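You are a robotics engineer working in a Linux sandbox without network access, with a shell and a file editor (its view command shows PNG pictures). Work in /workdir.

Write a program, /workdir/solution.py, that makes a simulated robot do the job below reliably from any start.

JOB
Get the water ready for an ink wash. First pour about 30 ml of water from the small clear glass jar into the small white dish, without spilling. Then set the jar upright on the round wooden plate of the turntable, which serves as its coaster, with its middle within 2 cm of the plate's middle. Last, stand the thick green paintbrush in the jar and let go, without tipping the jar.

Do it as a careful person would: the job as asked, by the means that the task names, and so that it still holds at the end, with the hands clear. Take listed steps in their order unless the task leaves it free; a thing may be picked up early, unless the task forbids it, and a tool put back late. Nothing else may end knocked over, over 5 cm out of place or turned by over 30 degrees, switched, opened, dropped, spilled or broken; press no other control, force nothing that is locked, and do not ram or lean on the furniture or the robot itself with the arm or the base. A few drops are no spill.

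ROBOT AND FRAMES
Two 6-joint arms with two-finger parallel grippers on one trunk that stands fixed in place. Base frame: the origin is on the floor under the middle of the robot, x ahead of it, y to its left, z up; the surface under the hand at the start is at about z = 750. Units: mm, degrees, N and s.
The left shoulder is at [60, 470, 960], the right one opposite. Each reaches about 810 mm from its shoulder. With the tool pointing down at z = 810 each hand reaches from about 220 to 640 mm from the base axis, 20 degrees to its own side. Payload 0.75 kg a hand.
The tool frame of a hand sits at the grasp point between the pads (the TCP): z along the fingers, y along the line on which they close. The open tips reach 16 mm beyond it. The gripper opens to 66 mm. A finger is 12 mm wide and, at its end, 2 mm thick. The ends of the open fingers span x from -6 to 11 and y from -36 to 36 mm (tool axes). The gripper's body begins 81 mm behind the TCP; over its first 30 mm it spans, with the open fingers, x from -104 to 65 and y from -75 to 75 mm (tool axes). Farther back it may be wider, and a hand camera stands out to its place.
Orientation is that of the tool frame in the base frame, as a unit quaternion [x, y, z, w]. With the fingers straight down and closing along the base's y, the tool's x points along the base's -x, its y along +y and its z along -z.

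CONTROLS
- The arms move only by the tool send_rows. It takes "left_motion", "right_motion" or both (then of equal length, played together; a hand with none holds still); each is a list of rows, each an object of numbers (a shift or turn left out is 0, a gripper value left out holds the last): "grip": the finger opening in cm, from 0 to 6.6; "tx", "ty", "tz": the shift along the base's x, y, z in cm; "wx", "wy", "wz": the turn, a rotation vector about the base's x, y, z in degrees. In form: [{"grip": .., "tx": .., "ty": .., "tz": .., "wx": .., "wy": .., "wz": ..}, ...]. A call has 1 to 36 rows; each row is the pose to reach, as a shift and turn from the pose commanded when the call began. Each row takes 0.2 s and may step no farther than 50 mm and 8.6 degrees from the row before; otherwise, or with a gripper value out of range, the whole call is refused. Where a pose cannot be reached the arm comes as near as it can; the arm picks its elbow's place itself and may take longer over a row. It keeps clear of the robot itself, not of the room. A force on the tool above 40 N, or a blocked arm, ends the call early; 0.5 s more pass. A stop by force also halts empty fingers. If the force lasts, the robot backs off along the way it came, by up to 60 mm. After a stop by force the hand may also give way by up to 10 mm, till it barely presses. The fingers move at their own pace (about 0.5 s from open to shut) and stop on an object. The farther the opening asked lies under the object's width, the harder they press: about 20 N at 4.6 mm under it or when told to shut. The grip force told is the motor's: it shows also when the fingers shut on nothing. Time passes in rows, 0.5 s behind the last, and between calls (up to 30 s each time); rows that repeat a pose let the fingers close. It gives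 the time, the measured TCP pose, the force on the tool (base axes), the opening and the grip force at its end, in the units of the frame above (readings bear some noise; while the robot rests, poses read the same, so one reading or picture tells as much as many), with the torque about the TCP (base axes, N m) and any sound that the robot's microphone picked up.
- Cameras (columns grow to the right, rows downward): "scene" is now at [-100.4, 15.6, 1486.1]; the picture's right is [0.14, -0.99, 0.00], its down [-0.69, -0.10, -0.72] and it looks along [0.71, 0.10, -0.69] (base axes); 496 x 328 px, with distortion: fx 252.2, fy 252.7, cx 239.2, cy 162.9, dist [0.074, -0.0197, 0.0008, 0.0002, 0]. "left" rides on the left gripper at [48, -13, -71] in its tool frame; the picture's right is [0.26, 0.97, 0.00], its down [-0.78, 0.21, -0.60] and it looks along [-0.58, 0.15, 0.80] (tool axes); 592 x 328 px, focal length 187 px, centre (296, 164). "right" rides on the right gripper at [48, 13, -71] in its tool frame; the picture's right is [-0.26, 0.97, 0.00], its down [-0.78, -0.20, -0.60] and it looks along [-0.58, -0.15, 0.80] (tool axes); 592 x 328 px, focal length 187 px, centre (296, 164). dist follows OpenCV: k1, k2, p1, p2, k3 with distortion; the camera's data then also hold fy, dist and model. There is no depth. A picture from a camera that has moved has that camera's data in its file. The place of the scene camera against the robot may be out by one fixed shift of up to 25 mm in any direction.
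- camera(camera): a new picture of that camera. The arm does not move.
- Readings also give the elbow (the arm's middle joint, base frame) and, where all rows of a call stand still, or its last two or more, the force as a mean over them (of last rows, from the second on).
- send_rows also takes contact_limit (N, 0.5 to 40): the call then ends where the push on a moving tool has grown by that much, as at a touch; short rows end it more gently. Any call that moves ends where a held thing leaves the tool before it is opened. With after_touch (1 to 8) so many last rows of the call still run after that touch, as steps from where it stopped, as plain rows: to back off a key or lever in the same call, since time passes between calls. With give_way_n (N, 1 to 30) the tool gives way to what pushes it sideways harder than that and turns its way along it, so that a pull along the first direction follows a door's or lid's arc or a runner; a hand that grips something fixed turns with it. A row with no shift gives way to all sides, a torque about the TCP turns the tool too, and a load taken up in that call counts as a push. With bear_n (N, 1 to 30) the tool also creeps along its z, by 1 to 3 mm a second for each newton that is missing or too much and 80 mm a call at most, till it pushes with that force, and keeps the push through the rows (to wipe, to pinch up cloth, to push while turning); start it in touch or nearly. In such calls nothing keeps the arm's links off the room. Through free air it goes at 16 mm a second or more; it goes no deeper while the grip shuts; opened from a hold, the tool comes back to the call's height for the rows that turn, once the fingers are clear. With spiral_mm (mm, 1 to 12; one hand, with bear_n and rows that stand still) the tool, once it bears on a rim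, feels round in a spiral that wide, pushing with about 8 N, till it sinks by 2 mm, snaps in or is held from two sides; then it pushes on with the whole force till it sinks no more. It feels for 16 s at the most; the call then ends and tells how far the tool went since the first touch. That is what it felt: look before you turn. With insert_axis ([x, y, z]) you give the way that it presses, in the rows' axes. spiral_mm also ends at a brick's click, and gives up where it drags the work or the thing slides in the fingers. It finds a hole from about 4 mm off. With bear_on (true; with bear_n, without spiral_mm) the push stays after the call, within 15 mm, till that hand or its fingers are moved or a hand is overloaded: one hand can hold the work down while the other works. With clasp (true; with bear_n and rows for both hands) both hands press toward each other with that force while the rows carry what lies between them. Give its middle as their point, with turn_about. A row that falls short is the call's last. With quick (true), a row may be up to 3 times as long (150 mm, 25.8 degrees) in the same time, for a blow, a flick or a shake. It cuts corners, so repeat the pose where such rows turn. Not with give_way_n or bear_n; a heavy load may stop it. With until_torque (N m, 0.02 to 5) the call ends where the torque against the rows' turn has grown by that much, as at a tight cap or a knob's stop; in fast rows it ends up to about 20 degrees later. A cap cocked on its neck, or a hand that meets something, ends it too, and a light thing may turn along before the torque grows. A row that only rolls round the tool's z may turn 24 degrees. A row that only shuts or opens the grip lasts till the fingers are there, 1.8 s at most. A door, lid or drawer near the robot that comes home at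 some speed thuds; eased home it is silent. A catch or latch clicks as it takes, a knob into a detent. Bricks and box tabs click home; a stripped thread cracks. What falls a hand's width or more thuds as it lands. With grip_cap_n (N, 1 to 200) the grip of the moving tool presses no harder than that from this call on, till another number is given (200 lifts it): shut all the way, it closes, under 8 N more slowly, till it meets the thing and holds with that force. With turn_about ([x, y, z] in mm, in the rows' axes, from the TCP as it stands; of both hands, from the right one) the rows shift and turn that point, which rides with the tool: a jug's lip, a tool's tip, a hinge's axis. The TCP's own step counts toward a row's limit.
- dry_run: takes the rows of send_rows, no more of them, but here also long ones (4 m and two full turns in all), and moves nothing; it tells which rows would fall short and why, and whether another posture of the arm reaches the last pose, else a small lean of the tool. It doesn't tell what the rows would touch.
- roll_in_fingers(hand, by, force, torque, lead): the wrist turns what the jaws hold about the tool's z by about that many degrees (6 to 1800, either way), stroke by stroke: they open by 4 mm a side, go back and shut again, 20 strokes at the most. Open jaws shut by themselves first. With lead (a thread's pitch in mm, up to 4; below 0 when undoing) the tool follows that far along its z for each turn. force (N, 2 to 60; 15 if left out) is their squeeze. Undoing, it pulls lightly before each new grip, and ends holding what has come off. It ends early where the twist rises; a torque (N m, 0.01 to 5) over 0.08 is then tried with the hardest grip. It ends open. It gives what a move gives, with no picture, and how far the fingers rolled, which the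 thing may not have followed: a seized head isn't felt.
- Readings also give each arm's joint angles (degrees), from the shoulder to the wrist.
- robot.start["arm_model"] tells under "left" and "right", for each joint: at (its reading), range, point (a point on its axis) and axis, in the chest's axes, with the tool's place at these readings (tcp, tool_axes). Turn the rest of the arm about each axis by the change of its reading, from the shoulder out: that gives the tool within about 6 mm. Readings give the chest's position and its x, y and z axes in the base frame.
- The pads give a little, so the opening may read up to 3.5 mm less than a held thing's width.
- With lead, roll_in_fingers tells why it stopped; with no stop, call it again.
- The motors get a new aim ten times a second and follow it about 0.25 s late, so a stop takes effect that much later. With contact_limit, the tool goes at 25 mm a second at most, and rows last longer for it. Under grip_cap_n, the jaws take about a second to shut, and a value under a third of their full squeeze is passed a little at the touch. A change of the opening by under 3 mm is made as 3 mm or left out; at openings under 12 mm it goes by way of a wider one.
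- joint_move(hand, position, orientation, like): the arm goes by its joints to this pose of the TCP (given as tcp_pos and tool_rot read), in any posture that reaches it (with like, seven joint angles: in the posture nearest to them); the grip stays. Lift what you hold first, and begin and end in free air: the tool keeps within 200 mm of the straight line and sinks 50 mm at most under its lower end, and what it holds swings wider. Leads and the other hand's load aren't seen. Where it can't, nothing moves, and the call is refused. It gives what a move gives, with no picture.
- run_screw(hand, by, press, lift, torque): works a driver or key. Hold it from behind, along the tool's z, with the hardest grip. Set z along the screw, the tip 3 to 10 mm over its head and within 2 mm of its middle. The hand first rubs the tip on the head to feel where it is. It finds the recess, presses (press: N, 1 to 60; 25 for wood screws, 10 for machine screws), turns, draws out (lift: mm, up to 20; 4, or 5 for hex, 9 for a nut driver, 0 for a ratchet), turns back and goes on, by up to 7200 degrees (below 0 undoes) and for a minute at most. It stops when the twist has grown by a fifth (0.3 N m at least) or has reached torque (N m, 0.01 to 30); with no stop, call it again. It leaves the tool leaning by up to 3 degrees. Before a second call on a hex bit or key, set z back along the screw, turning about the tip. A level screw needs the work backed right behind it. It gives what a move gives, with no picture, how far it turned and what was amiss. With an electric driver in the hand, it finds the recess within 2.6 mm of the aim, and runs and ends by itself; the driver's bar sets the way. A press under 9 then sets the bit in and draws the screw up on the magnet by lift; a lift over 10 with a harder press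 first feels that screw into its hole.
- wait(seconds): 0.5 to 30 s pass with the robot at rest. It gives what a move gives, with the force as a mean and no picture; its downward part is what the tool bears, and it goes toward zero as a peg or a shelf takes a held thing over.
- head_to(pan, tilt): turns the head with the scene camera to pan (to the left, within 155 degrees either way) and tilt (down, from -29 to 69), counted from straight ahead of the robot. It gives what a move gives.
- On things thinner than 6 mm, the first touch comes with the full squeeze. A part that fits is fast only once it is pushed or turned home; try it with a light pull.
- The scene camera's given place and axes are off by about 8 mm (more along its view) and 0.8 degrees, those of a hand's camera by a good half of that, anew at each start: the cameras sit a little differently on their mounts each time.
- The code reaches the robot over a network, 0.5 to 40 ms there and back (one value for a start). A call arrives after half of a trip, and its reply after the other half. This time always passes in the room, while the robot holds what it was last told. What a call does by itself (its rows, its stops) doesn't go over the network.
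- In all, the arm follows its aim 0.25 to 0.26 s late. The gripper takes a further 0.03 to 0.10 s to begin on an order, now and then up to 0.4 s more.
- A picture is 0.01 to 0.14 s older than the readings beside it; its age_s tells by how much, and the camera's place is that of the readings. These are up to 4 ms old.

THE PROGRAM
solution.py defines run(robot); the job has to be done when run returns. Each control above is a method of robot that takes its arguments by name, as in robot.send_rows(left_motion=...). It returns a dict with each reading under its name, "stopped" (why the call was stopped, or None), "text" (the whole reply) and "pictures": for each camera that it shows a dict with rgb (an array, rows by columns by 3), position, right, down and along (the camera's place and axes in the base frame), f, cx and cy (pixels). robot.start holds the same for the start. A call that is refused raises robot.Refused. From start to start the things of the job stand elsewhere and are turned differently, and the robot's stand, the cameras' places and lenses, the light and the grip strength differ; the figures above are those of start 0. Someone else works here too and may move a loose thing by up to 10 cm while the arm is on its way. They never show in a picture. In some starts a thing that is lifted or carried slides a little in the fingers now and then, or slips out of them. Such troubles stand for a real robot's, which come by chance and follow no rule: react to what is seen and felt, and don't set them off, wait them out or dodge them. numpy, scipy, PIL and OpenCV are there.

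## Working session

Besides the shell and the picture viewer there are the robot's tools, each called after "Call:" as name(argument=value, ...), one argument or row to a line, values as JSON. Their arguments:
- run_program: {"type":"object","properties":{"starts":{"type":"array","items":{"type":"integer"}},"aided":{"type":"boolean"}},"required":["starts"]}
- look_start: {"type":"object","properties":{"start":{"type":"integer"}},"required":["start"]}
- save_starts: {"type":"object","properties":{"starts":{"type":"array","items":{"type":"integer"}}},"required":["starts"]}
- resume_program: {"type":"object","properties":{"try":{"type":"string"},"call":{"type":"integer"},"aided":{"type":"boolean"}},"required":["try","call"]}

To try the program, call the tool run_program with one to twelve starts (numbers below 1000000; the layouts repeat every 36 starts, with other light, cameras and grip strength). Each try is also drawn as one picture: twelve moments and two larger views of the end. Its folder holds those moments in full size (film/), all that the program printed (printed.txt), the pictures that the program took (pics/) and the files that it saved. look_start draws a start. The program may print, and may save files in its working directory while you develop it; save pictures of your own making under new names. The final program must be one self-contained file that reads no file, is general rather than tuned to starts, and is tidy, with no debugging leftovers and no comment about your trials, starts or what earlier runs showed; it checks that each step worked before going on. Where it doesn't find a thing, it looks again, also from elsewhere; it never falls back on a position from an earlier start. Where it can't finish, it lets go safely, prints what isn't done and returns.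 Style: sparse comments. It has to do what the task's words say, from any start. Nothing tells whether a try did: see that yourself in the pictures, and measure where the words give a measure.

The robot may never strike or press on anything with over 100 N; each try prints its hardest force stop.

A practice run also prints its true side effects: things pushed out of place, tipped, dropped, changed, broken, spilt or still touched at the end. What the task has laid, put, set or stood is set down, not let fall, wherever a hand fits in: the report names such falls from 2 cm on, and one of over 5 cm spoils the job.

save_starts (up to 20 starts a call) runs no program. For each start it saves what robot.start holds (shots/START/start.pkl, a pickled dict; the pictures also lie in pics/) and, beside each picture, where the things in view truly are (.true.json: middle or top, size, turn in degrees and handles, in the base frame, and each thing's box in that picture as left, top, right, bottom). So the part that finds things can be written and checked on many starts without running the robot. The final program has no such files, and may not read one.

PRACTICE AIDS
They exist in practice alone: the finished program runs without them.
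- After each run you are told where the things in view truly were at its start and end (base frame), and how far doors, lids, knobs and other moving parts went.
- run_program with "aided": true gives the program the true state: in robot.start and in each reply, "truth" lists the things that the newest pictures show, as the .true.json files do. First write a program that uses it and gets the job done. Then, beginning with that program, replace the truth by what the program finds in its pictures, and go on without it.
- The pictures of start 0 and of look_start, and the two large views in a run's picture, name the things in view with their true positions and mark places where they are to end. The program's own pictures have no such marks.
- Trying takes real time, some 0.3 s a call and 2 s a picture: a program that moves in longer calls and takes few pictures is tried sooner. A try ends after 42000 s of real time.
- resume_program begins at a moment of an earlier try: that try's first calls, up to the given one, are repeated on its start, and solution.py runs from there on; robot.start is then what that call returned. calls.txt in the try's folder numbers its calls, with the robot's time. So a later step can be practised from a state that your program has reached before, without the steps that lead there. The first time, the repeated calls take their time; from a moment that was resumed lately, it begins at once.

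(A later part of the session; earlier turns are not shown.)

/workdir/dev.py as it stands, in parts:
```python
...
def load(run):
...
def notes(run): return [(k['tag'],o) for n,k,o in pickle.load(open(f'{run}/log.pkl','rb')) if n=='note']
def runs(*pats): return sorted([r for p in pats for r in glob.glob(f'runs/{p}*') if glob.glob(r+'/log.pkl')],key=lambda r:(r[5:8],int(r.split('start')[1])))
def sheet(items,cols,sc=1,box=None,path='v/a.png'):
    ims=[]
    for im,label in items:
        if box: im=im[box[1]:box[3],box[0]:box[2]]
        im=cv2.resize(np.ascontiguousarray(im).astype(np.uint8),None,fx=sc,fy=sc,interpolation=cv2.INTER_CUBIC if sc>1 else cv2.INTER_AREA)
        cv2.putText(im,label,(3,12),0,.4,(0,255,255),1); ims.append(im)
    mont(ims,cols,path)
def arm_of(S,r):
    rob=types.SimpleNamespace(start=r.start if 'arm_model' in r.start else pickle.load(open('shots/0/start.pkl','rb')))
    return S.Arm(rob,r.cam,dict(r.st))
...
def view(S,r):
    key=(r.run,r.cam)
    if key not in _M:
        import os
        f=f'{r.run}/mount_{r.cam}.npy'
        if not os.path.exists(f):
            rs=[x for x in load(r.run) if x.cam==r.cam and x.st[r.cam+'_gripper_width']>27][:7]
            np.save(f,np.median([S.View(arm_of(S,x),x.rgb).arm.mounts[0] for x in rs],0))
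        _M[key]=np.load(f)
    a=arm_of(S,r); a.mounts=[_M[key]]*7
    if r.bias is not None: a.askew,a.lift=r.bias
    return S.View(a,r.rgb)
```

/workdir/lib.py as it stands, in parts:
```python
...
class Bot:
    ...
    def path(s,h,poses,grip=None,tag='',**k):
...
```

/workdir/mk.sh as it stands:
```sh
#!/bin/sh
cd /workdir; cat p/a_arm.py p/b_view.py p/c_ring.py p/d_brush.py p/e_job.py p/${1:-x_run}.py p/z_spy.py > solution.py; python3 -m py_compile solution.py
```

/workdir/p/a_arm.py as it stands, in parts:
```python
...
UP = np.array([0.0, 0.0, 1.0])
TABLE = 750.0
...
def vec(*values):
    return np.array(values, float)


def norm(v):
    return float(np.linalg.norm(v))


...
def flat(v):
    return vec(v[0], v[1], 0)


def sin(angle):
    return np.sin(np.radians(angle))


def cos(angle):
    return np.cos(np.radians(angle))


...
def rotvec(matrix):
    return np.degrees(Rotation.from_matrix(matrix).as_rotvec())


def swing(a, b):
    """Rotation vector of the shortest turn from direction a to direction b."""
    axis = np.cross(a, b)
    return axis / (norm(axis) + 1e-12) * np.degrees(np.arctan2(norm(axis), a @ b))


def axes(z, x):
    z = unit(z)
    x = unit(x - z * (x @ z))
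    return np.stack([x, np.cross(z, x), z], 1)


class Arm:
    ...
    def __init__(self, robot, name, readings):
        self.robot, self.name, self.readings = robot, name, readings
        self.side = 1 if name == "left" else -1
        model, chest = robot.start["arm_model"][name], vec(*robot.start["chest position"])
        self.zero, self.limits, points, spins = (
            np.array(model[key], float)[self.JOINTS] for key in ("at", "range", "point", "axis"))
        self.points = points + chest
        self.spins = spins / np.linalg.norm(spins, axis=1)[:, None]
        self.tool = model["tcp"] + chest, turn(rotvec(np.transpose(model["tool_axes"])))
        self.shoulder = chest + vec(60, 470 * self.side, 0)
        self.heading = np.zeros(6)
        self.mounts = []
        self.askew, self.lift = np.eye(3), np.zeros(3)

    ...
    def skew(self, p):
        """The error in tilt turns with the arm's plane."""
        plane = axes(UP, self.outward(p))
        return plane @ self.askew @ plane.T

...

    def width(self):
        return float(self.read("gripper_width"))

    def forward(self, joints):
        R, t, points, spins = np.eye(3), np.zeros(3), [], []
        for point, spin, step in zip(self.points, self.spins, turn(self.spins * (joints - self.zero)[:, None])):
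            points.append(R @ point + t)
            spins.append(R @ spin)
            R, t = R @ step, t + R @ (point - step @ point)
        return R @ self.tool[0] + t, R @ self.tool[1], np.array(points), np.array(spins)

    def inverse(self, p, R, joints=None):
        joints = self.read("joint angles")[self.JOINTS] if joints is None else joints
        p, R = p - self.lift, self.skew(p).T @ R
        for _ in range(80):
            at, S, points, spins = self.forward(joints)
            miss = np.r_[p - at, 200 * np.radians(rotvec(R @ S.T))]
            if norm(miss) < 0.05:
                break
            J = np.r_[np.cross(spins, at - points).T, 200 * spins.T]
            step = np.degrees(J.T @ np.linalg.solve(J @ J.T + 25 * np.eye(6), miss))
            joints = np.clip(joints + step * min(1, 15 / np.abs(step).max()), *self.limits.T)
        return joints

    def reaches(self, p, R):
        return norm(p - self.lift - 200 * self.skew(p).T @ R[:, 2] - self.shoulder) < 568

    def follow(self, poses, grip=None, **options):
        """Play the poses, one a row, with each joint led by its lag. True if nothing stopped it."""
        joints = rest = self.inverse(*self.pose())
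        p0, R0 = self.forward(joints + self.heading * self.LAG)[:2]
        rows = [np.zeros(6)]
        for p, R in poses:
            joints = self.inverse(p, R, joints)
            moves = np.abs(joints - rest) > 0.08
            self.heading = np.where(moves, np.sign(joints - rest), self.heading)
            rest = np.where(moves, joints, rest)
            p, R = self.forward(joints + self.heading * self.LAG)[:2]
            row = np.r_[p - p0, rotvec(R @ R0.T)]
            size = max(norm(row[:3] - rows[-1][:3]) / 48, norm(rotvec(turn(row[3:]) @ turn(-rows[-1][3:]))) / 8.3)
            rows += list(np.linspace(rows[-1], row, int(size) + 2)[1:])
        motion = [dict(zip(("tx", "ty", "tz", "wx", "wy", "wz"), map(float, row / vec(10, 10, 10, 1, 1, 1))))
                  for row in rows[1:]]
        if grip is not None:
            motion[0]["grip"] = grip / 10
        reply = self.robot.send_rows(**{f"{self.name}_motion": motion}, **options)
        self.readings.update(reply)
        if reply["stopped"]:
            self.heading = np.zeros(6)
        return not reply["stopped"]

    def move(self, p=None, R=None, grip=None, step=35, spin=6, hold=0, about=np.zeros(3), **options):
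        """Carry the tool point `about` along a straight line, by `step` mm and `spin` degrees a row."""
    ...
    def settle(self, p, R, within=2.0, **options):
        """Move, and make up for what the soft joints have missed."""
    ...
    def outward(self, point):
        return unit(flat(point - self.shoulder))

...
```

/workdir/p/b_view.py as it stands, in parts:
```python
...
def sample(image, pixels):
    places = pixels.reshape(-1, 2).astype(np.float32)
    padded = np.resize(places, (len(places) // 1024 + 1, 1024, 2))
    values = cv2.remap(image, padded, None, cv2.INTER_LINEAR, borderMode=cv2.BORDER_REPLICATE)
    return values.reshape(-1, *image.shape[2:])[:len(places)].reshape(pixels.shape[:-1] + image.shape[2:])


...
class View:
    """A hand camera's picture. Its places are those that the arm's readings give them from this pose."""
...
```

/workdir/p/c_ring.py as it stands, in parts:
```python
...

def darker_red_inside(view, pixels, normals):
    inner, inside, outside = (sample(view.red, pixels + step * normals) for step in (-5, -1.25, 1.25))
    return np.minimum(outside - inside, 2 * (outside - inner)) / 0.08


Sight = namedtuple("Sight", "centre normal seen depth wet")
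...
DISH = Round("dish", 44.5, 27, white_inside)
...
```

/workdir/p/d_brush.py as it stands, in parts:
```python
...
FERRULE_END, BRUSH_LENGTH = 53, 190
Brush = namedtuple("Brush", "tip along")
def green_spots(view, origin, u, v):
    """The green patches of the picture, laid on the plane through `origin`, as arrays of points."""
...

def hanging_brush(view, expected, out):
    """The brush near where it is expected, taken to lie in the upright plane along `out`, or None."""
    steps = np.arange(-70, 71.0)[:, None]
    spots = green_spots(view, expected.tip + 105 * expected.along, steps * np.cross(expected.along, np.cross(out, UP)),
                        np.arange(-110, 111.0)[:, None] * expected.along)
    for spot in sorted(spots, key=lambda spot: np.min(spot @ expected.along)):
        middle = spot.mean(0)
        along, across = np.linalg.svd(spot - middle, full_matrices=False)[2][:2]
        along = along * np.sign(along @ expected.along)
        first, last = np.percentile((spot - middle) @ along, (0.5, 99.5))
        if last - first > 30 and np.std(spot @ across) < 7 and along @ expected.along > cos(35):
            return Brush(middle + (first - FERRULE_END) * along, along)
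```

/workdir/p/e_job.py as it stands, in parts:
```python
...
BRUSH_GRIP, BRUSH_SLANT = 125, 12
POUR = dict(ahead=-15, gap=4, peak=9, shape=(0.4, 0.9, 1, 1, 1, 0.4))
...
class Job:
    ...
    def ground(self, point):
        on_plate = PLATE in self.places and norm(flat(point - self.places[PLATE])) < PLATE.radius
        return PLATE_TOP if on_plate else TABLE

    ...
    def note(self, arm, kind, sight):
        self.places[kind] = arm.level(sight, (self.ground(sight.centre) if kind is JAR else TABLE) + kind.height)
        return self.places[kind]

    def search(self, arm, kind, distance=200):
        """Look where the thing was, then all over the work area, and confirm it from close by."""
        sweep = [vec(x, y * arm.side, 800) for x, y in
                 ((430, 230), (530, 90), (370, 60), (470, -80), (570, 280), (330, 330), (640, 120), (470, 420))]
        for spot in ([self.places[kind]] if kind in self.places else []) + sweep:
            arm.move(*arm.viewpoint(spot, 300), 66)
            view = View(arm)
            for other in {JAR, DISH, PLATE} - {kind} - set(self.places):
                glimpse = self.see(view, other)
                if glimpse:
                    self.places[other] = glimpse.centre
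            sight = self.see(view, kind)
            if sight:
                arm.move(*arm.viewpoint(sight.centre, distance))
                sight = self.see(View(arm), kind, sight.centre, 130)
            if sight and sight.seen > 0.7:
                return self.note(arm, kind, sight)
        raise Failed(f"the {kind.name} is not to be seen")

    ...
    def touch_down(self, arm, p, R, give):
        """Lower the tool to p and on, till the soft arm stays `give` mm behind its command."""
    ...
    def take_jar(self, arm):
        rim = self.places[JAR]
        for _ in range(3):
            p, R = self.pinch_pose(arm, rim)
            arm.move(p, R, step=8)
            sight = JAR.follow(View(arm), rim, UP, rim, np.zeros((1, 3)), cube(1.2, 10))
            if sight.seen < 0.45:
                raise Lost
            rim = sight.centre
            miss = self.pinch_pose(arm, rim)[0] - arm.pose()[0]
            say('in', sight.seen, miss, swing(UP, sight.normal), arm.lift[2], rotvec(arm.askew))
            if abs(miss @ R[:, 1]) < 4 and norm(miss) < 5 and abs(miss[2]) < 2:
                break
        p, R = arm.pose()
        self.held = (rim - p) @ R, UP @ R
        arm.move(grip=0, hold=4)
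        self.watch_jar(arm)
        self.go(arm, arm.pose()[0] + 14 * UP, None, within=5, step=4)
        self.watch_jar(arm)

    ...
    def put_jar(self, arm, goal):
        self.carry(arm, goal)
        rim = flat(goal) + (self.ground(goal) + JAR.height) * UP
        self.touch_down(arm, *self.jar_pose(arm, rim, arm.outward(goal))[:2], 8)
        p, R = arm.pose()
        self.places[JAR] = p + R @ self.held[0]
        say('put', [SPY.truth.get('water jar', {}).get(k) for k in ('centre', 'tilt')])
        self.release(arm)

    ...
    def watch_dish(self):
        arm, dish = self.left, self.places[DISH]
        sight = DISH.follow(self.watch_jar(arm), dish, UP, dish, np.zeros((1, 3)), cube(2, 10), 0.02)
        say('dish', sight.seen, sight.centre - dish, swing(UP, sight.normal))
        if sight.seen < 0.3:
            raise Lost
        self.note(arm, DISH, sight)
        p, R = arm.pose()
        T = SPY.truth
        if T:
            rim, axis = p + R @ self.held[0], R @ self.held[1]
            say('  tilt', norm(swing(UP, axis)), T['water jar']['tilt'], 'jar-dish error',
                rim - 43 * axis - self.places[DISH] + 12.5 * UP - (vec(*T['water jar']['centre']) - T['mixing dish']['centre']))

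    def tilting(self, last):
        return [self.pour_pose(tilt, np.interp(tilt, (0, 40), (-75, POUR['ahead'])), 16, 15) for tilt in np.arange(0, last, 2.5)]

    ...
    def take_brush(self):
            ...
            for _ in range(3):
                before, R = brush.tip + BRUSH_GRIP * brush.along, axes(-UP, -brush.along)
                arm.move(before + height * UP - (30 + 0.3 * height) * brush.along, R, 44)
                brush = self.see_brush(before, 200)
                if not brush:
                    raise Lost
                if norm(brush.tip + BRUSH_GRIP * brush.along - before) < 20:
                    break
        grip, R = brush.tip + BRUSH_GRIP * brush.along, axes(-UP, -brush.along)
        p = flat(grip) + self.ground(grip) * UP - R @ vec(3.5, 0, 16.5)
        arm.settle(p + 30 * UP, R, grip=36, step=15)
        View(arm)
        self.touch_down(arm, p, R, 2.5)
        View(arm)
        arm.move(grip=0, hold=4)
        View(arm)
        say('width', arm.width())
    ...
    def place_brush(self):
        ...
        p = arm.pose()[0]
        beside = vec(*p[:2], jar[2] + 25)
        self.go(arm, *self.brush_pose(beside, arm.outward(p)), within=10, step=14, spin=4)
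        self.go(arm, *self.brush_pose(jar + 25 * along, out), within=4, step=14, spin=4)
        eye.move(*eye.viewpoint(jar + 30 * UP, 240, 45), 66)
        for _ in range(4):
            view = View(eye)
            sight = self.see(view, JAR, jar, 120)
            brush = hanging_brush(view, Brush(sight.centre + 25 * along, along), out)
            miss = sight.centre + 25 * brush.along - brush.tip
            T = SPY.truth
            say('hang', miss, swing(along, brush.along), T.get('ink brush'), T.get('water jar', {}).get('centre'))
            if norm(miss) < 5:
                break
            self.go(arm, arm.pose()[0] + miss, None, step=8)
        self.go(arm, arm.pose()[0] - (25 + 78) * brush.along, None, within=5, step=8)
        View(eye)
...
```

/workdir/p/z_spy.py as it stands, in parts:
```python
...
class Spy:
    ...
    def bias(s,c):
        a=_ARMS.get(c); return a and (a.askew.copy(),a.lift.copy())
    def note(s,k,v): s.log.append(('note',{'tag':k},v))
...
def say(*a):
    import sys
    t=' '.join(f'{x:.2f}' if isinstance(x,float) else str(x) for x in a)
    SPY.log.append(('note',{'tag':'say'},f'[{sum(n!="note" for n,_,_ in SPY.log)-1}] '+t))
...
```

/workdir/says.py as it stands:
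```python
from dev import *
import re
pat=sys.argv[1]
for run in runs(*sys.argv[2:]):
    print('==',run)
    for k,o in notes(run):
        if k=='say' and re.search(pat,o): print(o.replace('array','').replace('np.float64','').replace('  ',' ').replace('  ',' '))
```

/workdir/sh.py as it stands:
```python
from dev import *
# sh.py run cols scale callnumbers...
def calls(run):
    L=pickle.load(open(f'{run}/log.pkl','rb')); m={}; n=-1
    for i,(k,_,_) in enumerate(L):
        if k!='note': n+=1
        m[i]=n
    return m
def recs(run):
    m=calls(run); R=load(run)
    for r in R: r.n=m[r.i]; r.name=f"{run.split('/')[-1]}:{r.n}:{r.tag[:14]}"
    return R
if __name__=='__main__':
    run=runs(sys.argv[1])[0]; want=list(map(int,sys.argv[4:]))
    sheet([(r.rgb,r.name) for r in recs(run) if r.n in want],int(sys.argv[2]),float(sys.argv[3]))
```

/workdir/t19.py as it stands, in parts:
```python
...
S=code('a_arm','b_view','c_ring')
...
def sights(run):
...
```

```bash
cd /workdir && python3 - <<'E'
a=open('p/a_arm.py').read()
i=a.index("        self.askew, self.lift = np.eye(3)"); j=a.index("    def width(self)")
a=a[:i]+'''        # What the camera has shown of the readings' errors: in each joint, and in height besides.
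        self.offsets, self.doubt, self.lift = np.zeros(6), np.diag(vec(0, 1, 1, 3, 2, 2) ** 2), np.zeros(3)

    def read(self, key):
        return np.array(self.readings[f"{self.name}_{key}"], float)

    def joints(self):
        return self.read("joint angles")[self.JOINTS] + self.offsets

    def pose(self):
        (p0, R0, _, _), (p, R, _, _) = self.forward(self.joints() - self.offsets), self.forward(self.joints())
        return self.read("tcp_pos") + p - p0 + self.lift, R @ R0.T @ Rotation.from_quat(self.read("tool_rot")).as_matrix()

    def level(self, sight, top):
        """Learn from this sight of a level circle at height `top`. Gives its centre."""
        before, (_, _, points, spins) = self.pose(), self.forward(self.joints())
        effect = np.c_[spins[:, :2], np.radians(np.cross(spins, sight.centre - points)[:, 2])].T
        miss = np.r_[swing(sight.normal, UP)[:2], top - (sight.centre - self.lift)[2]]
        gain = self.doubt @ effect.T @ np.linalg.inv(effect @ self.doubt @ effect.T + np.diag(vec(0.7, 0.7, 4) ** 2))
        self.offsets = self.offsets + gain @ miss
        self.doubt = self.doubt - gain @ effect @ self.doubt + np.diag(vec(0, 0.05, 0.05, 0.1, 0.1, 0.1) ** 2)
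        p, R = self.pose()
        return self.level_height(p + R @ before[1].T @ (sight.centre - before[0]), top)

    def level_height(self, centre, top):
        self.lift = self.lift + UP * (top - centre[2])
        return vec(*centre[:2], top)

'''+a[j:]
a=a.replace('''        joints = self.read("joint angles")[self.JOINTS] if joints is None else joints
        p, R = p - self.lift, self.skew(p).T @ R
''','''        joints, p = self.joints() if joints is None else joints, p - self.lift
''')
a=a.replace("norm(p - self.lift - 200 * self.skew(p).T @ R[:, 2] - self.shoulder) < 568","norm(p - 200 * R[:, 2] - self.shoulder) < 568")
a=a.replace("self.forward(joints + self.heading * self.LAG)","self.forward(joints - self.offsets + self.heading * self.LAG)")
open('p/a_arm.py','w').write(a)
c=open('p/c_ring.py').read()
i=c.index("def darker_red_inside"); j=c.index("Sight = ")
c=c[:i]+'''def water_inside(view, pixels, normals):
    """Water is darker in red, or bluer, than what lies round it."""
    total = 0
    for image in (-view.red, view.tint):
        inner, inside, outside = (sample(image, pixels + step * normals) for step in (-5, -1.25, 1.25))
        total = total + np.maximum(np.minimum(inside - outside, 2 * (inner - outside)), 0)
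    return total / 0.11


'''+c[j:]
c=c.replace("darker_red_inside","water_inside")
open('p/c_ring.py','w').write(c)
z=open('p/z_spy.py').read().replace("a.askew.copy()","a.offsets.copy()"); open('p/z_spy.py','w').write(z)
d=open('dev.py').read().replace("if r.bias is not None: a.askew,a.lift=r.bias","if r.bias is not None and r.bias[0].shape==(6,): a.offsets,a.lift=r.bias"); open('dev.py','w').write(d)

b=open('p/d_brush.py').read()
i=b.index("def hanging_brush")
b=b[:i]+'''def brush_near(view, expected, sideways):
    """The brush near where it is expected, taken to be off only lengthwise and `sideways`, or None."""
    spots = green_spots(view, expected.tip + 105 * expected.along, np.arange(-70, 71.0)[:, None] * sideways,
                        np.arange(-110, 111.0)[:, None] * expected.along)
    for spot in sorted(spots, key=lambda spot: np.min(spot @ expected.along)):
        middle = spot.mean(0)
        along, across = np.linalg.svd(spot - middle, full_matrices=False)[2][:2]
        along = along * np.sign(along @ expected.along)
        first, last = np.percentile((spot - middle) @ along, (0.5, 99.5))
        if last - first > 30 and np.std(spot @ across) < 7 and along @ expected.along > cos(35):
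            return Brush(middle + (first - FERRULE_END) * along, along)
'''
open('p/d_brush.py','w').write(b)
e=open('p/e_job.py').read()
e=e.replace("arm.lift[2], rotvec(arm.askew))","arm.lift[2], arm.offsets)")
e=e.replace("        self.note(arm, DISH, sight)\n","        self.places[DISH] = arm.level_height(sight.centre, TABLE + DISH.height)\n")
e=e.replace("(-75, POUR['ahead'])), 16, 15)","(-75, POUR['ahead'])), 20, 15)")
e=e.replace("arm.outward(goal))[:2], 8)","arm.outward(goal))[:2], 6)")
i=e.index("        grip, R = brush.tip + BRUSH_GRIP * brush.along, axes(-UP"); j=e.index("        View(arm)\n        arm.move(grip=0, hold=4)")
e=e[:i]+'''        grip, across = brush.tip + BRUSH_GRIP * brush.along, np.cross(UP, brush.along)
        R = axes(sin(6) * across * np.sign(across @ (plate - grip)) - cos(6) * UP, -brush.along)
        for _ in range(3):
            p = flat(grip) + (self.ground(grip) + 1.5) * UP - R @ vec(3.5, 0, 16.5)
            arm.settle(p - 24 * R[:, 2], R, grip=27, step=15)
            seen = brush_near(View(arm), brush, across)
            if not seen:
                raise Lost
            miss = (seen.tip + seen.along * ((grip - seen.tip) @ seen.along) - grip) @ across
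            say('aside', miss, seen.along * 57.3, arm.pose()[0] + 24 * R[:, 2] - p)
            grip = grip + miss * across
            if abs(miss) < 3:
                break
        p = flat(grip) + (self.ground(grip) + 1.5) * UP - R @ vec(3.5, 0, 16.5)
        self.touch_down(arm, p, R, 3)
'''+e[j:]
e=e.replace("hanging_brush(view, Brush(sight.centre + 25 * along, along), out)","brush_near(view, Brush(sight.centre + 25 * along, along), np.cross(along, np.cross(out, UP)))")
open('p/e_job.py','w').write(e)
E
./mk.sh; cat > t20.py <<'E'
from t19 import *
for run in runs(*sys.argv[1:]):
    R=recs(run); O=sights(run)
    for cam in ('left','right'):
        oo=[o for o in O if o['cam']==cam and o['n']<200]
        if len(oo)<3: continue
        a=arm_of(S,[r for r in R if r.cam==cam][0]); out=[]; byn={r.n:r for r in R}
        N={int(re.match(r'\[(\d+)\]',o)[1]):o for k,o in notes(run) if ' held ' in o and 'axis' in o}; er=[]
        for r in R:
            if r.cam!=cam: continue
            a.readings=dict(r.st)
            for o in oo:
                if o['n']==r.n:
                    p,M=a.pose(); s=S.Sight(p+M@o['c'],M@o['nrm'],1,None,0)
                    out.append('%.1f/%d'%(S.norm(S.swing(S.UP,s.normal)),s.centre[2]-o['true'][2])); a.level(s,o['true'][2])
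            if r.n in N and r.T['water jar']['tilt']>30:
                ax=np.array([float(x) for x in re.search(r'axis \[(.*?)\]',N[r.n])[1].split()]); ax/=np.linalg.norm(ax)
                er.append(np.degrees(np.arccos((a.pose()[1]@ax)[2]))-r.T['water jar']['tilt'])
        print(run[5:],cam[0],a.offsets,' '.join(out),np.array(er))
E
python3 t20.py 011 014 015
```

```text
011_start2 l [ 0.   0.1 -0.  -0.6 -1.3  0.8] 1.4/2 1.2/-6 0.7/0 0.3/0 []
011_start5 l [ 0.   0.1 -0.1 -5.9 -1.4 -0.4] 5.2/-19 2.2/7 1.1/1 0.6/-2 0.6/-1 0.1/2 []
011_start10 l [ 0.   0.1  0.3 -2.7  1.9 -0.8] 3.8/5 1.0/5 0.5/-5 0.5/1 0.6/0 []
011_start19 l [ 0.   0.   0.2 -3.9  1.5 -1.3] 4.7/-10 0.9/5 0.8/-1 0.3/-1 0.4/-2 0.7/0 []
011_start26 l [ 0.  -0.4  0.3  1.1  1.1  0.6] 2.6/-2 1.7/7 0.4/-4 0.2/0 0.4/1 []
011_start33 l [ 0.   0.2 -0.  -2.4 -1.2 -0.5] 2.8/2 1.8/-4 1.3/0 0.4/1 0.9/-1 []
014_start2 l [ 0.  -0.  -0.1  0.8 -0.9 -0.2] 2.3/-2 3.1/3 1.6/-4 1.5/0 1.0/0 0.4/-3 1.3/5 []
014_start2 r [ 0.   0.2  0.2 -0.  -0.6  1.4] 0.1/0 0.5/4 0.5/-3 0.3/4 1.3/-3 0.3/4 1.1/-6 1.0/0 0.6/1 0.6/0 0.5/0 0.4/5 []
014_start5 l [ 0.  -0.1  0.3 -5.6 -1.4 -0.2] 5.3/-3 1.4/3 1.2/-1 2.1/-3 0.6/0 0.3/0 0.5/0 []
014_start10 l [ 0.   0.2  0.2 -2.3  1.3 -0.7] 3.1/7 0.4/4 1.2/0 1.0/-5 0.1/0 1.0/0 0.6/0 []
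015_start5 l [ 0.   0.1 -0.  -4.7 -1.2 -1.3] 5.4/-5 1.5/4 1.2/-1 0.8/-5 0.7/1 0.3/0 0.2/0 0.2/0 2.6/2 1.4/0 [-0.2 -1.  -1.  -1. ]
015_start5 r [ 0.  -0.2  0.3  2.8  2.6  2.1] 3.7/-7 0.7/5 0.4/-4 0.7/6 0.5/-7 1.1/0 1.4/2 0.4/0 0.5/0 1.1/-2 1.6/5 []
```

Call:
run_program(
  starts=[5,10,19,33],
  aided=true,
)

```text
start 5: the program ran to its end; ended at 47 s after 38 calls; force stops 0; side effects: none; picture: runs/016_start5/film.png
truly, at the start (base frame, mm): water jar middle [629.0, 137.0, 794.0], turned 9.0 degrees; mixing dish middle [528.0, 305.0, 765.0], turned 106.0 degrees; turntable top [520.0, -100.0, 795.0], turned -90.0 degrees; ink brush middle [520.0, -250.0, 756.0], turned -90.0 degrees; turntable plate middle [520.0, -100.0, 788.0], turned to -0.0 degrees (shut 0.0, open 360.0)
truly, at the end (base frame, mm): water jar middle [469.0, 181.0, 794.0], turned 3.0 degrees; mixing dish middle [528.0, 305.0, 765.0], turned 106.0 degrees; turntable top [520.0, -100.0, 795.0], turned -90.0 degrees; ink brush middle [520.0, -250.0, 756.0], turned -90.0 degrees; turntable plate middle [520.0, -100.0, 788.0], turned to -0.0 degrees (shut 0.0, open 360.0); model turntable middle [520.0, -100.0, 765.0], turned -90.0 degrees; drawing sheet middle [850.0, 196.0, 750.0], its own corners [[702.0, 401.0, 750.0], [700.0, -10.0, 758.0], [998.0, -10.0, 754.0], [998.0, 410.0, 754.0]], 100% lying open; drawing pen middle [847.0, 325.0, 756.0], turned -173.0 degrees; pen cap middle [840.0, 384.0, 758.0], turned -173.0 degrees; graphite pencil middle [816.0, -73.0, 754.0], turned -2.0 degrees
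truly, parts that move: turntable plate turns from 0 (shut) to 360 (open) degrees: -0 at the start, -0 to -0 on the way, -0 at the end
   STOP 57 stopped in row 5 (left hand): the held thing left the tool; the commanded pose is now the measured one
Traceback (most recent call last):
  File "solution.py", line 934, in run
    try: _run(s)
         ~~~~^^^
  File "solution.py", line 888, in run
    j.pour(); j.place_jar(); j.place_brush()
    ~~~~~~^^
  File "solution.py", line 757, in pour
    self.tip(WANTED - self.poured())
    ~~~~~~~~^^^^^^^^^^^^^^^^^^^^^^^^
  File "solution.py", line 737, in tip
    self.watch_dish()
    ~~~~~~~~~~~~~~~^^
  File "solution.py", line 716, in watch_dish
    sight = DISH.follow(self.watch_jar(arm), dish, UP, dish, np.zeros((1, 3)), cube(2, 10), 0.02)
                        ~~~~~~~~~~~~~~^^^^^
  File "solution.py", line 651, in watch_jar
    raise Lost
<run_path>.Lost

start 10: the program ran to its end; ended at 51 s after 37 calls; force stops 0; side effects: water jar tipped; water jar is still touched; picture: runs/016_start10/film.png
truly, at the start (base frame, mm): water jar middle [492.0, 65.0, 794.0], turned 95.0 degrees; mixing dish middle [506.0, 271.0, 765.0], turned -126.0 degrees; turntable top [470.0, -150.0, 795.0], turned -90.0 degrees; ink brush middle [470.0, -300.0, 756.0], turned -90.0 degrees; turntable plate middle [470.0, -150.0, 788.0], turned to -0.0 degrees (shut 0.0, open 360.0)
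truly, at the end (base frame, mm): water jar middle [482.0, 209.0, 812.0], turned 118.0 degrees; mixing dish middle [506.0, 271.0, 765.0], turned -126.0 degrees; turntable top [470.0, -150.0, 795.0], turned -90.0 degrees; ink brush middle [470.0, -300.0, 756.0], turned -90.0 degrees; drawing pen middle [797.0, 276.0, 756.0], turned -173.0 degrees; pen cap middle [790.0, 334.0, 758.0], turned -173.0 degrees; drawing sheet middle [800.0, 146.0, 750.0], its own corners [[652.0, 351.0, 750.0], [650.0, -59.0, 758.0], [948.0, -60.0, 754.0], [948.0, 360.0, 754.0]], 100% lying open; turntable plate middle [470.0, -150.0, 788.0], turned to -0.0 degrees (shut 0.0, open 360.0); model turntable middle [470.0, -150.0, 765.0], turned -90.0 degrees
truly, parts that move: turntable plate turns from 0 (shut) to 360 (open) degrees: -0 at the start, -0 to -0 on the way, -0 at the end
Traceback (most recent call last):
  File "solution.py", line 934, in run
    try: _run(s)
         ~~~~^^^
  File "solution.py", line 888, in run
    j.pour(); j.place_jar(); j.place_brush()
    ~~~~~~^^
  File "solution.py", line 757, in pour
    self.tip(WANTED - self.poured())
    ~~~~~~~~^^^^^^^^^^^^^^^^^^^^^^^^
  File "solution.py", line 739, in tip
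    self.watch_dish()
    ~~~~~~~~~~~~~~~^^
  File "solution.py", line 719, in watch_dish
    raise Lost
<run_path>.Lost

start 19: the program ran to its end; ended at 170 s after 133 calls; force stops 0; side effects: none; picture: runs/016_start19/film.png
truly, at the start (base frame, mm): water jar middle [582.0, 249.0, 794.0], turned 117.0 degrees; mixing dish middle [545.0, 396.0, 765.0], turned 152.0 degrees; turntable top [520.0, -50.0, 795.0], turned -90.0 degrees; ink brush middle [520.0, -200.0, 756.0], turned -90.0 degrees; turntable plate middle [520.0, -50.0, 788.0], turned to -0.0 degrees (shut 0.0, open 360.0)
truly, at the end (base frame, mm): water jar middle [513.0, -45.0, 839.0], turned 88.0 degrees; mixing dish middle [545.0, 396.0, 765.0], turned 152.0 degrees; ink brush middle [526.0, -32.0, 880.0], turned -100.0 degrees; turntable plate middle [520.0, -50.0, 788.0], turned to -4.8 degrees (shut 0.0, open 360.0)
truly, parts that move: turntable plate turns from 0 (shut) to 360 (open) degrees: -0 at the start, -4.8 to -0 on the way, -4.8 at the end
poured -8.016842311708903 [np.float64(39.87862736085693), np.float64(37.63301326794127)]

start 33: the program ran to its end; ended at 173 s after 135 calls; force stops 0; side effects: none; picture: runs/016_start33/film.png
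truly, at the start (base frame, mm): water jar middle [322.0, 125.0, 794.0], turned 87.0 degrees; mixing dish middle [431.0, 242.0, 765.0], turned -82.0 degrees; turntable top [420.0, -150.0, 795.0], turned -90.0 degrees; ink brush middle [420.0, -300.0, 756.0], turned -90.0 degrees; turntable plate middle [420.0, -150.0, 788.0], turned to -0.0 degrees (shut 0.0, open 360.0)
truly, at the end (base frame, mm): water jar middle [422.0, -148.0, 839.0], turned 51.0 degrees; mixing dish middle [431.0, 242.0, 765.0], turned -82.0 degrees; turntable top [420.0, -150.0, 795.0], turned -95.0 degrees; ink brush middle [589.0, -265.0, 757.0], turned 133.0 degrees; turntable plate middle [420.0, -150.0, 788.0], turned to -5.0 degrees (shut 0.0, open 360.0); ruler middle [710.0, -305.0, 751.0], turned 2.0 degrees
truly, parts that move: turntable plate turns from 0 (shut) to 360 (open) degrees: -0 at the start, -5 to -0 on the way, -5 at the end
poured 0.23874857312501133 [np.float64(38.76420063648753), np.float64(38.83107698750294)]
```

```bash
cd /workdir && python3 says.py '\] +(tilt|dish|down|offset|aside|width|hang|low|end)' 016 | cut -c1-260
```

```text
== runs/016_start5
[27] held 0.56 0.59 [-4.5 26.3 -5.4] axis [-28.9 -15.7 -46.9] tilt 0.71 w 5.10 true [[629.0, 133.0, 794.0], 1]
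[31] held 0.03 0.85 [ 2.8 30. 12.8] axis [-30.5 -13.1 -46.7] tilt 3.27 w 2.30 true [[625.0, 127.0, 796.0], 3]
[36] held 0.26 0.49 [ 5.3 30.7 25. ] axis [-28.7 3.2 -49.5] tilt 16.57 w 2.30 true [[479.0, 192.0, 824.0], 20]
[38] held 0.25 0.28 [ 8.3 26.8 19.3] axis [-32.6 8.3 -46.4] tilt 8.19 w 0.00 true [[469.0, 181.0, 794.0], 0]
== runs/016_start10
[27] held 0.45 0.49 [-3.8 24. -8.9] axis [-22.6 -15. -50.5] tilt 0.85 w 5.00 true [[491.0, 62.0, 795.0], 1]
[30] held 0.47 0.47 [ -3.6 22.5 -10.9] axis [-21. -14.6 -51.3] tilt 1.29 w 5.00 true [[490.0, 63.0, 808.0], 1]
[33] held 0.50 0.50 [ -3.2 23. -10.3] axis [-20.9 -13.9 -51.5] tilt 1.43 w 4.30 true [[462.0, 180.0, 835.0], 1]
[35] held 0.54 0.59 [-1.9 26.6 -6. ] axis [-21.8 -14.3 -51. ] tilt 39.04 w 4.00 true [[480.0, 215.0, 841.0], 38]
[35] dish 0.35 [ 2.5 -6.2 -5.7] [ 0. 0. -0.]
[35] tilt 39.04 38 jar-dish error [-2.9 0.4 3.2]
[37] held 0.52 0.52 [-1.9 25.9 -7. ] axis [-21.1 -14.6 -51.2] tilt 45.50 w 4.00 true [[482.0, 209.0, 812.0], 45]
[37] dish 0.28 [ 0.1 -1.3 -1.9] [-0. 0. 0.]
== runs/016_start19
[29] held 0.71 0.76 [-3.1 26.1 -3.2] axis [-24.3 -13. -50.2] tilt 2.28 w 5.60 true [[580.0, 246.0, 795.0], 1]
[32] held 0.83 0.80 [-2.3 27.3 -1.5] axis [-24.6 -9. -50.9] tilt 6.03 w 5.20 true [[577.0, 242.0, 806.0], 5]
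[35] held 0.76 0.80 [-2.4 27.4 -1.2] axis [-24.5 -8.8 -51. ] tilt 0.43 w 5.20 true [[530.0, 291.0, 837.0], 2]
[37] held 0.75 0.76 [-2.7 27.6 -0.8] axis [-24.2 -9. -51.2] tilt 42.05 w 5.20 true [[539.0, 330.0, 844.0], 42]
[37] dish 0.92 [-3. -1.1 1.1] [-0. 0. 0.]
[37] tilt 42.05 42 jar-dish error [ 4. 0.4 -1. ]
[39] held 0.75 0.75 [-2.5 27.5 -1.1] axis [-24.3 -9. -51.1] tilt 46.69 w 5.20 true [[534.0, 329.0, 818.0], 46]
[39] dish 0.78 [ 0.3 -0. 0.4] [-0. 0. 0.]
[39] tilt 46.69 46 jar-dish error [ 2.8 0.6 -1.2]
[41] held 0.73 0.73 [-2.5 27.5 -1.2] axis [-24.2 -9.2 -51.1] tilt 49.64 w 5.20 true [[532.0, 329.0, 810.0], 49]
[41] dish 0.70 [-0. -0.9 -0.2] [-0. 0. 0.]
[41] tilt 49.64 49 jar-dish error [ 3.4 0.7 -1.3]
[42] held 0.80 0.80 [-2.3 27.4 -1.4] axis [-24.6 -9. -50.9] tilt 49.77 w 5.20 true [[532.0, 329.0, 810.0], 49]
[42] dish 0.74 [0. 0.2 0.6] [-0. 0. 0.]
[42] tilt 49.77 49 jar-dish error [ 2.7 0.5 -1.6]
[46] held 0.24 0.90 [ 1.4 29.2 5.9] axis [-17.5 -0.4 -54.6] tilt 12.12 w 4.20 true [[419.0, 70.0, 825.0], 12]
[50] down [ 0.2 -1.6 0.6] 6.83
[78] held 0.57 0.59 [ -4.7 -25.2 -9.7] axis [-26.1 16.8 -48.2] tilt 2.00 w 5.00 true [[415.0, 80.0, 795.0], 2]
[81] held 0.56 0.59 [ -4.6 -24.9 -10.3] axis [-25.9 17.3 -48.1] tilt 3.12 w 5.00 true [[415.0, 79.0, 809.0], 2]
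[85] held 0.09 0.63 [ -0.9 -28.4 3.6] axis [-26.5 6.2 -50.4] tilt 11.52 w 3.80 true [[510.0, -40.0, 844.0], 12]
[91] down [-0.6 4.5 0.6] 6.36
[95] offset [-6.1 7.2 0. ] [-7. 5. 51.]
[104] aside -2.24 [57.2 -4. 0. ] [ 1.7 -0.4 -0.2]
[109] down [-3.5 0.3 -8.6] 3.01
[112] width 9.80
[121] hang [-2.6 -2.4 -9.5] [-0.1 0.1 -0. ] {'name': 'ink brush', 'centre': [531.0, -24.0, 1013.0], 'size': [15.0, 15.0, 190.0], 'yaw': -116.0, 'tilt': 11, 'foot_top_z': [918.0, 1108.0]} [513.0, -45.0, 839.0]
[123] hang [ 1. 0.9 -1.3] [-0.1 0.1 0. ] {'name': 'ink brush', 'centre': [529.0, -28.0, 1004.0], 'size': [15.0, 15.0, 190.0], 'yaw': -117.0, 'tilt': 11, 'foot_top_z': [909.0, 1099.0]} [513.0, -45.0, 839.0]
[126] low {'name': 'ink brush', 'centre': [512.0, -40.0, 903.0], 'size': [15.0, 15.0, 190.0], 'yaw': -117.0, 'tilt': 11, 'foot_top_z': [808.0, 998.0]}
[130] end {'name': 'ink brush', 'centre': [526.0, -32.0, 880.0], 'size': [15.0, 15.0, 190.0], 'yaw': -100.0, 'tilt': 31, 'foot_top_z': [794.0, 966.0]}
== runs/016_start33
[25] held 0.64 0.66 [-4. 25.9 -7.1] axis [-24. -15.8 -49.6] tilt 1.47 w 5.20 true [[322.0, 123.0, 794.0], 1]
[27] held 0.63 0.68 [-3.9 26. -6.8] axis [-24.5 -15.5 -49.5] tilt 1.56 w 5.20 true [[320.0, 124.0, 808.0], 1]
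[30] held 0.68 0.68 [-3.9 25.8 -7. ] axis [-24.1 -15.1 -49.8] tilt 0.34 w 5.20 true [[376.0, 156.0, 830.0], 1]
[32] held 0.61 0.66 [-3.5 25.3 -7.8] axis [-24.3 -15.7 -49.4] tilt 39.53 w 5.20 true [[403.0, 186.0, 847.0], 40]
[32] dish 0.83 [-6. -0.7 -2.2] [ 0. 0. -0.]
[32] tilt 39.53 40 jar-dish error [ 2.8 -0.2 -0.1]
[34] held 0.66 0.66 [-3.6 25.5 -7.4] axis [-24.4 -15.7 -49.4] tilt 45.88 w 5.20 true [[395.0, 184.0, 817.0], 46]
[34] dish 0.54 [ 0.2 -0.1 -0.1] [ 0. 0. -0.]
[34] tilt 45.88 46 jar-dish error [ 1.6 -0.4 -1.1]
[36] held 0.63 0.64 [-3.6 25.4 -8.2] axis [-23.8 -16.4 -49.5] tilt 48.22 w 5.20 true [[395.0, 184.0, 811.0], 49]
[36] dish 0.49 [-0.1 -0.3 0.4] [-0. 0. 0.]
[36] tilt 48.22 49 jar-dish error [ 1.5 0.9 -1.9]
[37] held 0.68 0.68 [-3.5 25.3 -8.1] axis [-24.1 -16.3 -49.4] tilt 48.34 w 5.20 true [[395.0, 184.0, 811.0], 49]
[37] dish 0.42 [-0.4 0.1 -0. ] [-0. 0. 0.]
[37] tilt 48.34 49 jar-dish error [ 1.6 0.7 -1.9]
[42] held 0.68 0.68 [-3.9 25.8 -7.5] axis [-23.1 -16.1 -49.9] tilt 0.83 w 5.20 true [[324.0, -21.0, 830.0], 1]
[47] down [ 0.2 -0.6 0.5] 6.41
[77] held 0.54 0.49 [ -4.1 -25.7 -7.2] axis [-23.7 14.6 -50.1] tilt 0.91 w 5.50 true [[319.0, -21.0, 794.0], 1]
[79] held 0.49 0.45 [ -3.8 -25.2 -7.6] axis [-24. 14.3 -50. ] tilt 1.41 w 5.50 true [[321.0, -20.0, 805.0], 1]
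[82] held 0.47 0.47 [ -3.9 -25.3 -7.7] axis [-23.7 14.5 -50.1] tilt 0.70 w 5.50 true [[419.0, -146.0, 854.0], 2]
[86] down [1.3 0.3 1. ] 6.48
[90] offset [5.6 6. 0. ] [ 2. 3. 51.]
[100] aside -1.69 [57.1 -4.2 0. ] [-3.9 0.6 -2. ]
[106] down [-2.2 -1.8 -6.1] 4.74
[109] width 9.80
[119] hang [81.8 74.2 5.6] [-18.2 20.1 0. ] {'name': 'ink brush', 'centre': [422.0, -247.0, 936.0], 'size': [15.0, 15.0, 190.0], 'yaw': -124.0, 'tilt': 40, 'foot_top_z': [856.0, 1015.0]} [422.0, -147.0, 839.0]
[122] hang [16.6 15.1 11.8] [-14.9 16.5 0. ] {'name': 'ink brush', 'centre': [502.0, -169.0, 942.0], 'size': [15.0, 15.0, 190.0], 'yaw': -123.0, 'tilt': 39, 'foot_top_z': [862.0, 1022.0]} [422.0, -147.0, 839.0]
[125] hang [3.2 2.9 1.1] [-15.1 16.6 -0. ] {'name': 'ink brush', 'centre': [520.0, -154.0, 955.0], 'size': [15.0, 15.0, 190.0], 'yaw': -123.0, 'tilt': 40, 'foot_top_z': [876.0, 1035.0]} [422.0, -147.0, 839.0]
[128] low {'name': 'ink brush', 'centre': [475.0, -192.0, 871.0], 'size': [15.0, 15.0, 190.0], 'yaw': -119.0, 'tilt': 46, 'foot_top_z': [797.0, 945.0]}
[132] end {'name': 'ink brush', 'centre': [589.0, -265.0, 757.0], 'size': [15.0, 15.0, 190.0], 'yaw': 133.0, 'tilt': 92, 'foot_top_z': [743.0, 771.0]}
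```

```bash
cd /workdir && rm -f v/a.png && cat > t21.py <<'E'
from sh import *
def trace(run,lo,hi,cam):
    L=pickle.load(open(run+'/log.pkl','rb')); n=-1
    for k,a,o in L:
        if k=='note': continue
        n+=1
        if lo<=n<=hi and k=='send_rows':
            t=o.get('truth') or []; t=t.get('things',t) if isinstance(t,dict) else t
            j=[(x['centre'],x['tilt']) for x in t if x['name']=='water jar']
            print(n,a['tag'][:14],len(a.get(cam+'_motion',[])),'t',o['time'],o[cam+'_tcp_pos'],'w',o[cam+'_gripper_width'],o[cam+'_grasp_force'],j,o[cam+'_joint angles'] if 0 else '',o['stopped'] or '')
if __name__=='__main__': trace(runs(sys.argv[1])[0],int(sys.argv[2]),int(sys.argv[3]),sys.argv[4])
E
python3 t21.py 016_start5 24 38 left; python3 t21.py 016_start19 42 46 left;  python3 t21.py 016_start19 77 86 right; python3 - <<'E'
import sys; sys.path.insert(0,'/workdir')
from sh import *
it=[(r.rgb,r.name) for r in recs('runs/016_start5') if r.n in (27,31,36)]+[(r.rgb,r.name) for r in recs('runs/016_start10') if r.n in (33,35,37)]+[(r.rgb,r.name) for r in recs('runs/016_start19') if r.n in (41,121,130)]
sheet(it,3,1)
print([(r.n,r.st['right_joint angles']) for r in recs('runs/016_start33') if r.n in (119,125)],[(r.n,r.st['right_joint angles']) for r in recs('runs/016_start19') if r.n in (121,126)])
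print(recs('runs/016_start33')[0].start['arm_model']['right']['range'])
E
```

```text
24 take_jar<pour 1 t 32.2 [622.2, 120.8, 841.9] w 27.9 0.0 [([629.0, 137.0, 794.0], 0)]  
26 take_jar<pour 5 t 34.0 [622.2, 122.0, 843.3] w 5.1 33.1 [([629.0, 133.0, 794.0], 1)]  
28 go<take_jar 4 t 35.7 [619.9, 123.2, 844.2] w 5.1 33.6 [([626.0, 135.0, 795.0], 1)]  
29 go<take_jar 4 t 37.0 [624.8, 122.4, 862.7] w 2.3 33.0 [([628.0, 130.0, 797.0], 5)]  
30 go<take_jar 2 t 38.0 [620.8, 119.3, 861.3] w 2.3 32.6 [([625.0, 127.0, 796.0], 4)]  
32 go<carry 4 t 39.7 [619.1, 120.2, 884.1] w 2.5 33.3 [([620.0, 116.0, 814.0], 18)]  
33 go<carry 2 t 40.6 [618.3, 118.5, 897.6] w 2.5 32.7 [([621.0, 113.0, 828.0], 18)]  
34 go<carry 12 t 43.5 [482.1, 198.8, 913.3] w 2.3 33.0 [([484.0, 193.0, 844.0], 20)]  
35 go<carry 2 t 44.5 [478.9, 197.6, 893.8] w 2.3 32.4 [([479.0, 192.0, 824.0], 20)]  
37 tip<pour 20 t 46.7 [478.8, 199.3, 881.9] w 0.0 25.3 [([469.0, 181.0, 794.0], 0)]  stopped in row 5 (left hand): the held thing left the tool; the commanded pose is now the measured one
43 tip<pour 19 t 55.0 [519.5, 274.1, 862.4] w 4.7 33.2 [([528.0, 292.0, 808.0], 7)]  
44 go<carry 4 t 56.3 [514.1, 274.0, 881.8] w 4.7 33.2 [([526.0, 289.0, 827.0], 8)]  
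45 go<carry 18 t 60.5 [401.2, 64.6, 884.3] w 4.2 33.2 [([419.0, 71.0, 825.0], 12)]  
77 take_jar<place 5 t 103.2 [395.9, 89.2, 837.0] w 5.0 33.3 [([415.0, 80.0, 795.0], 2)]  
79 go<take_jar 4 t 104.9 [395.1, 88.1, 841.9] w 5.0 33.9 [([414.0, 78.0, 800.0], 2)]  
80 go<take_jar 3 t 106.0 [395.8, 89.5, 850.7] w 5.0 33.0 [([415.0, 79.0, 809.0], 2)]  
82 go<carry 5 t 108.0 [397.2, 90.0, 890.4] w 5.0 32.9 [([416.0, 82.0, 847.0], 1)]  
83 go<carry 12 t 110.9 [496.0, -31.5, 899.3] w 3.8 32.9 [([507.0, -37.0, 844.0], 12)]  
84 go<carry 1 t 111.7 [499.2, -34.5, 899.3] w 3.8 32.9 [([510.0, -40.0, 844.0], 12)]  
86 go<touch_down 6 t 113.9 [501.9, -35.9, 897.8] w 3.8 32.9 [([519.0, -48.0, 849.0], 2)]  
[(119, [31.5, -6.7, 0.0, 132.4, -34.4, -0.7, 44.3]), (125, [34.9, 13.7, 0.0, 101.9, -14.6, 9.0, 26.0])] [(121, [42.5, 24.2, 0.0, 90.8, -175.5, 15.2, 175.4]), (126, [42.9, 32.2, 0.0, 102.5, -175.3, 35.1, 175.4])]
[[-175.0, 175.0], [-104.0, 70.0], [0.0, 0.0], [2.0, 178.0], [-175.0, 175.0], [-105.0, 126.0], [-175.0, 175.0]]
```

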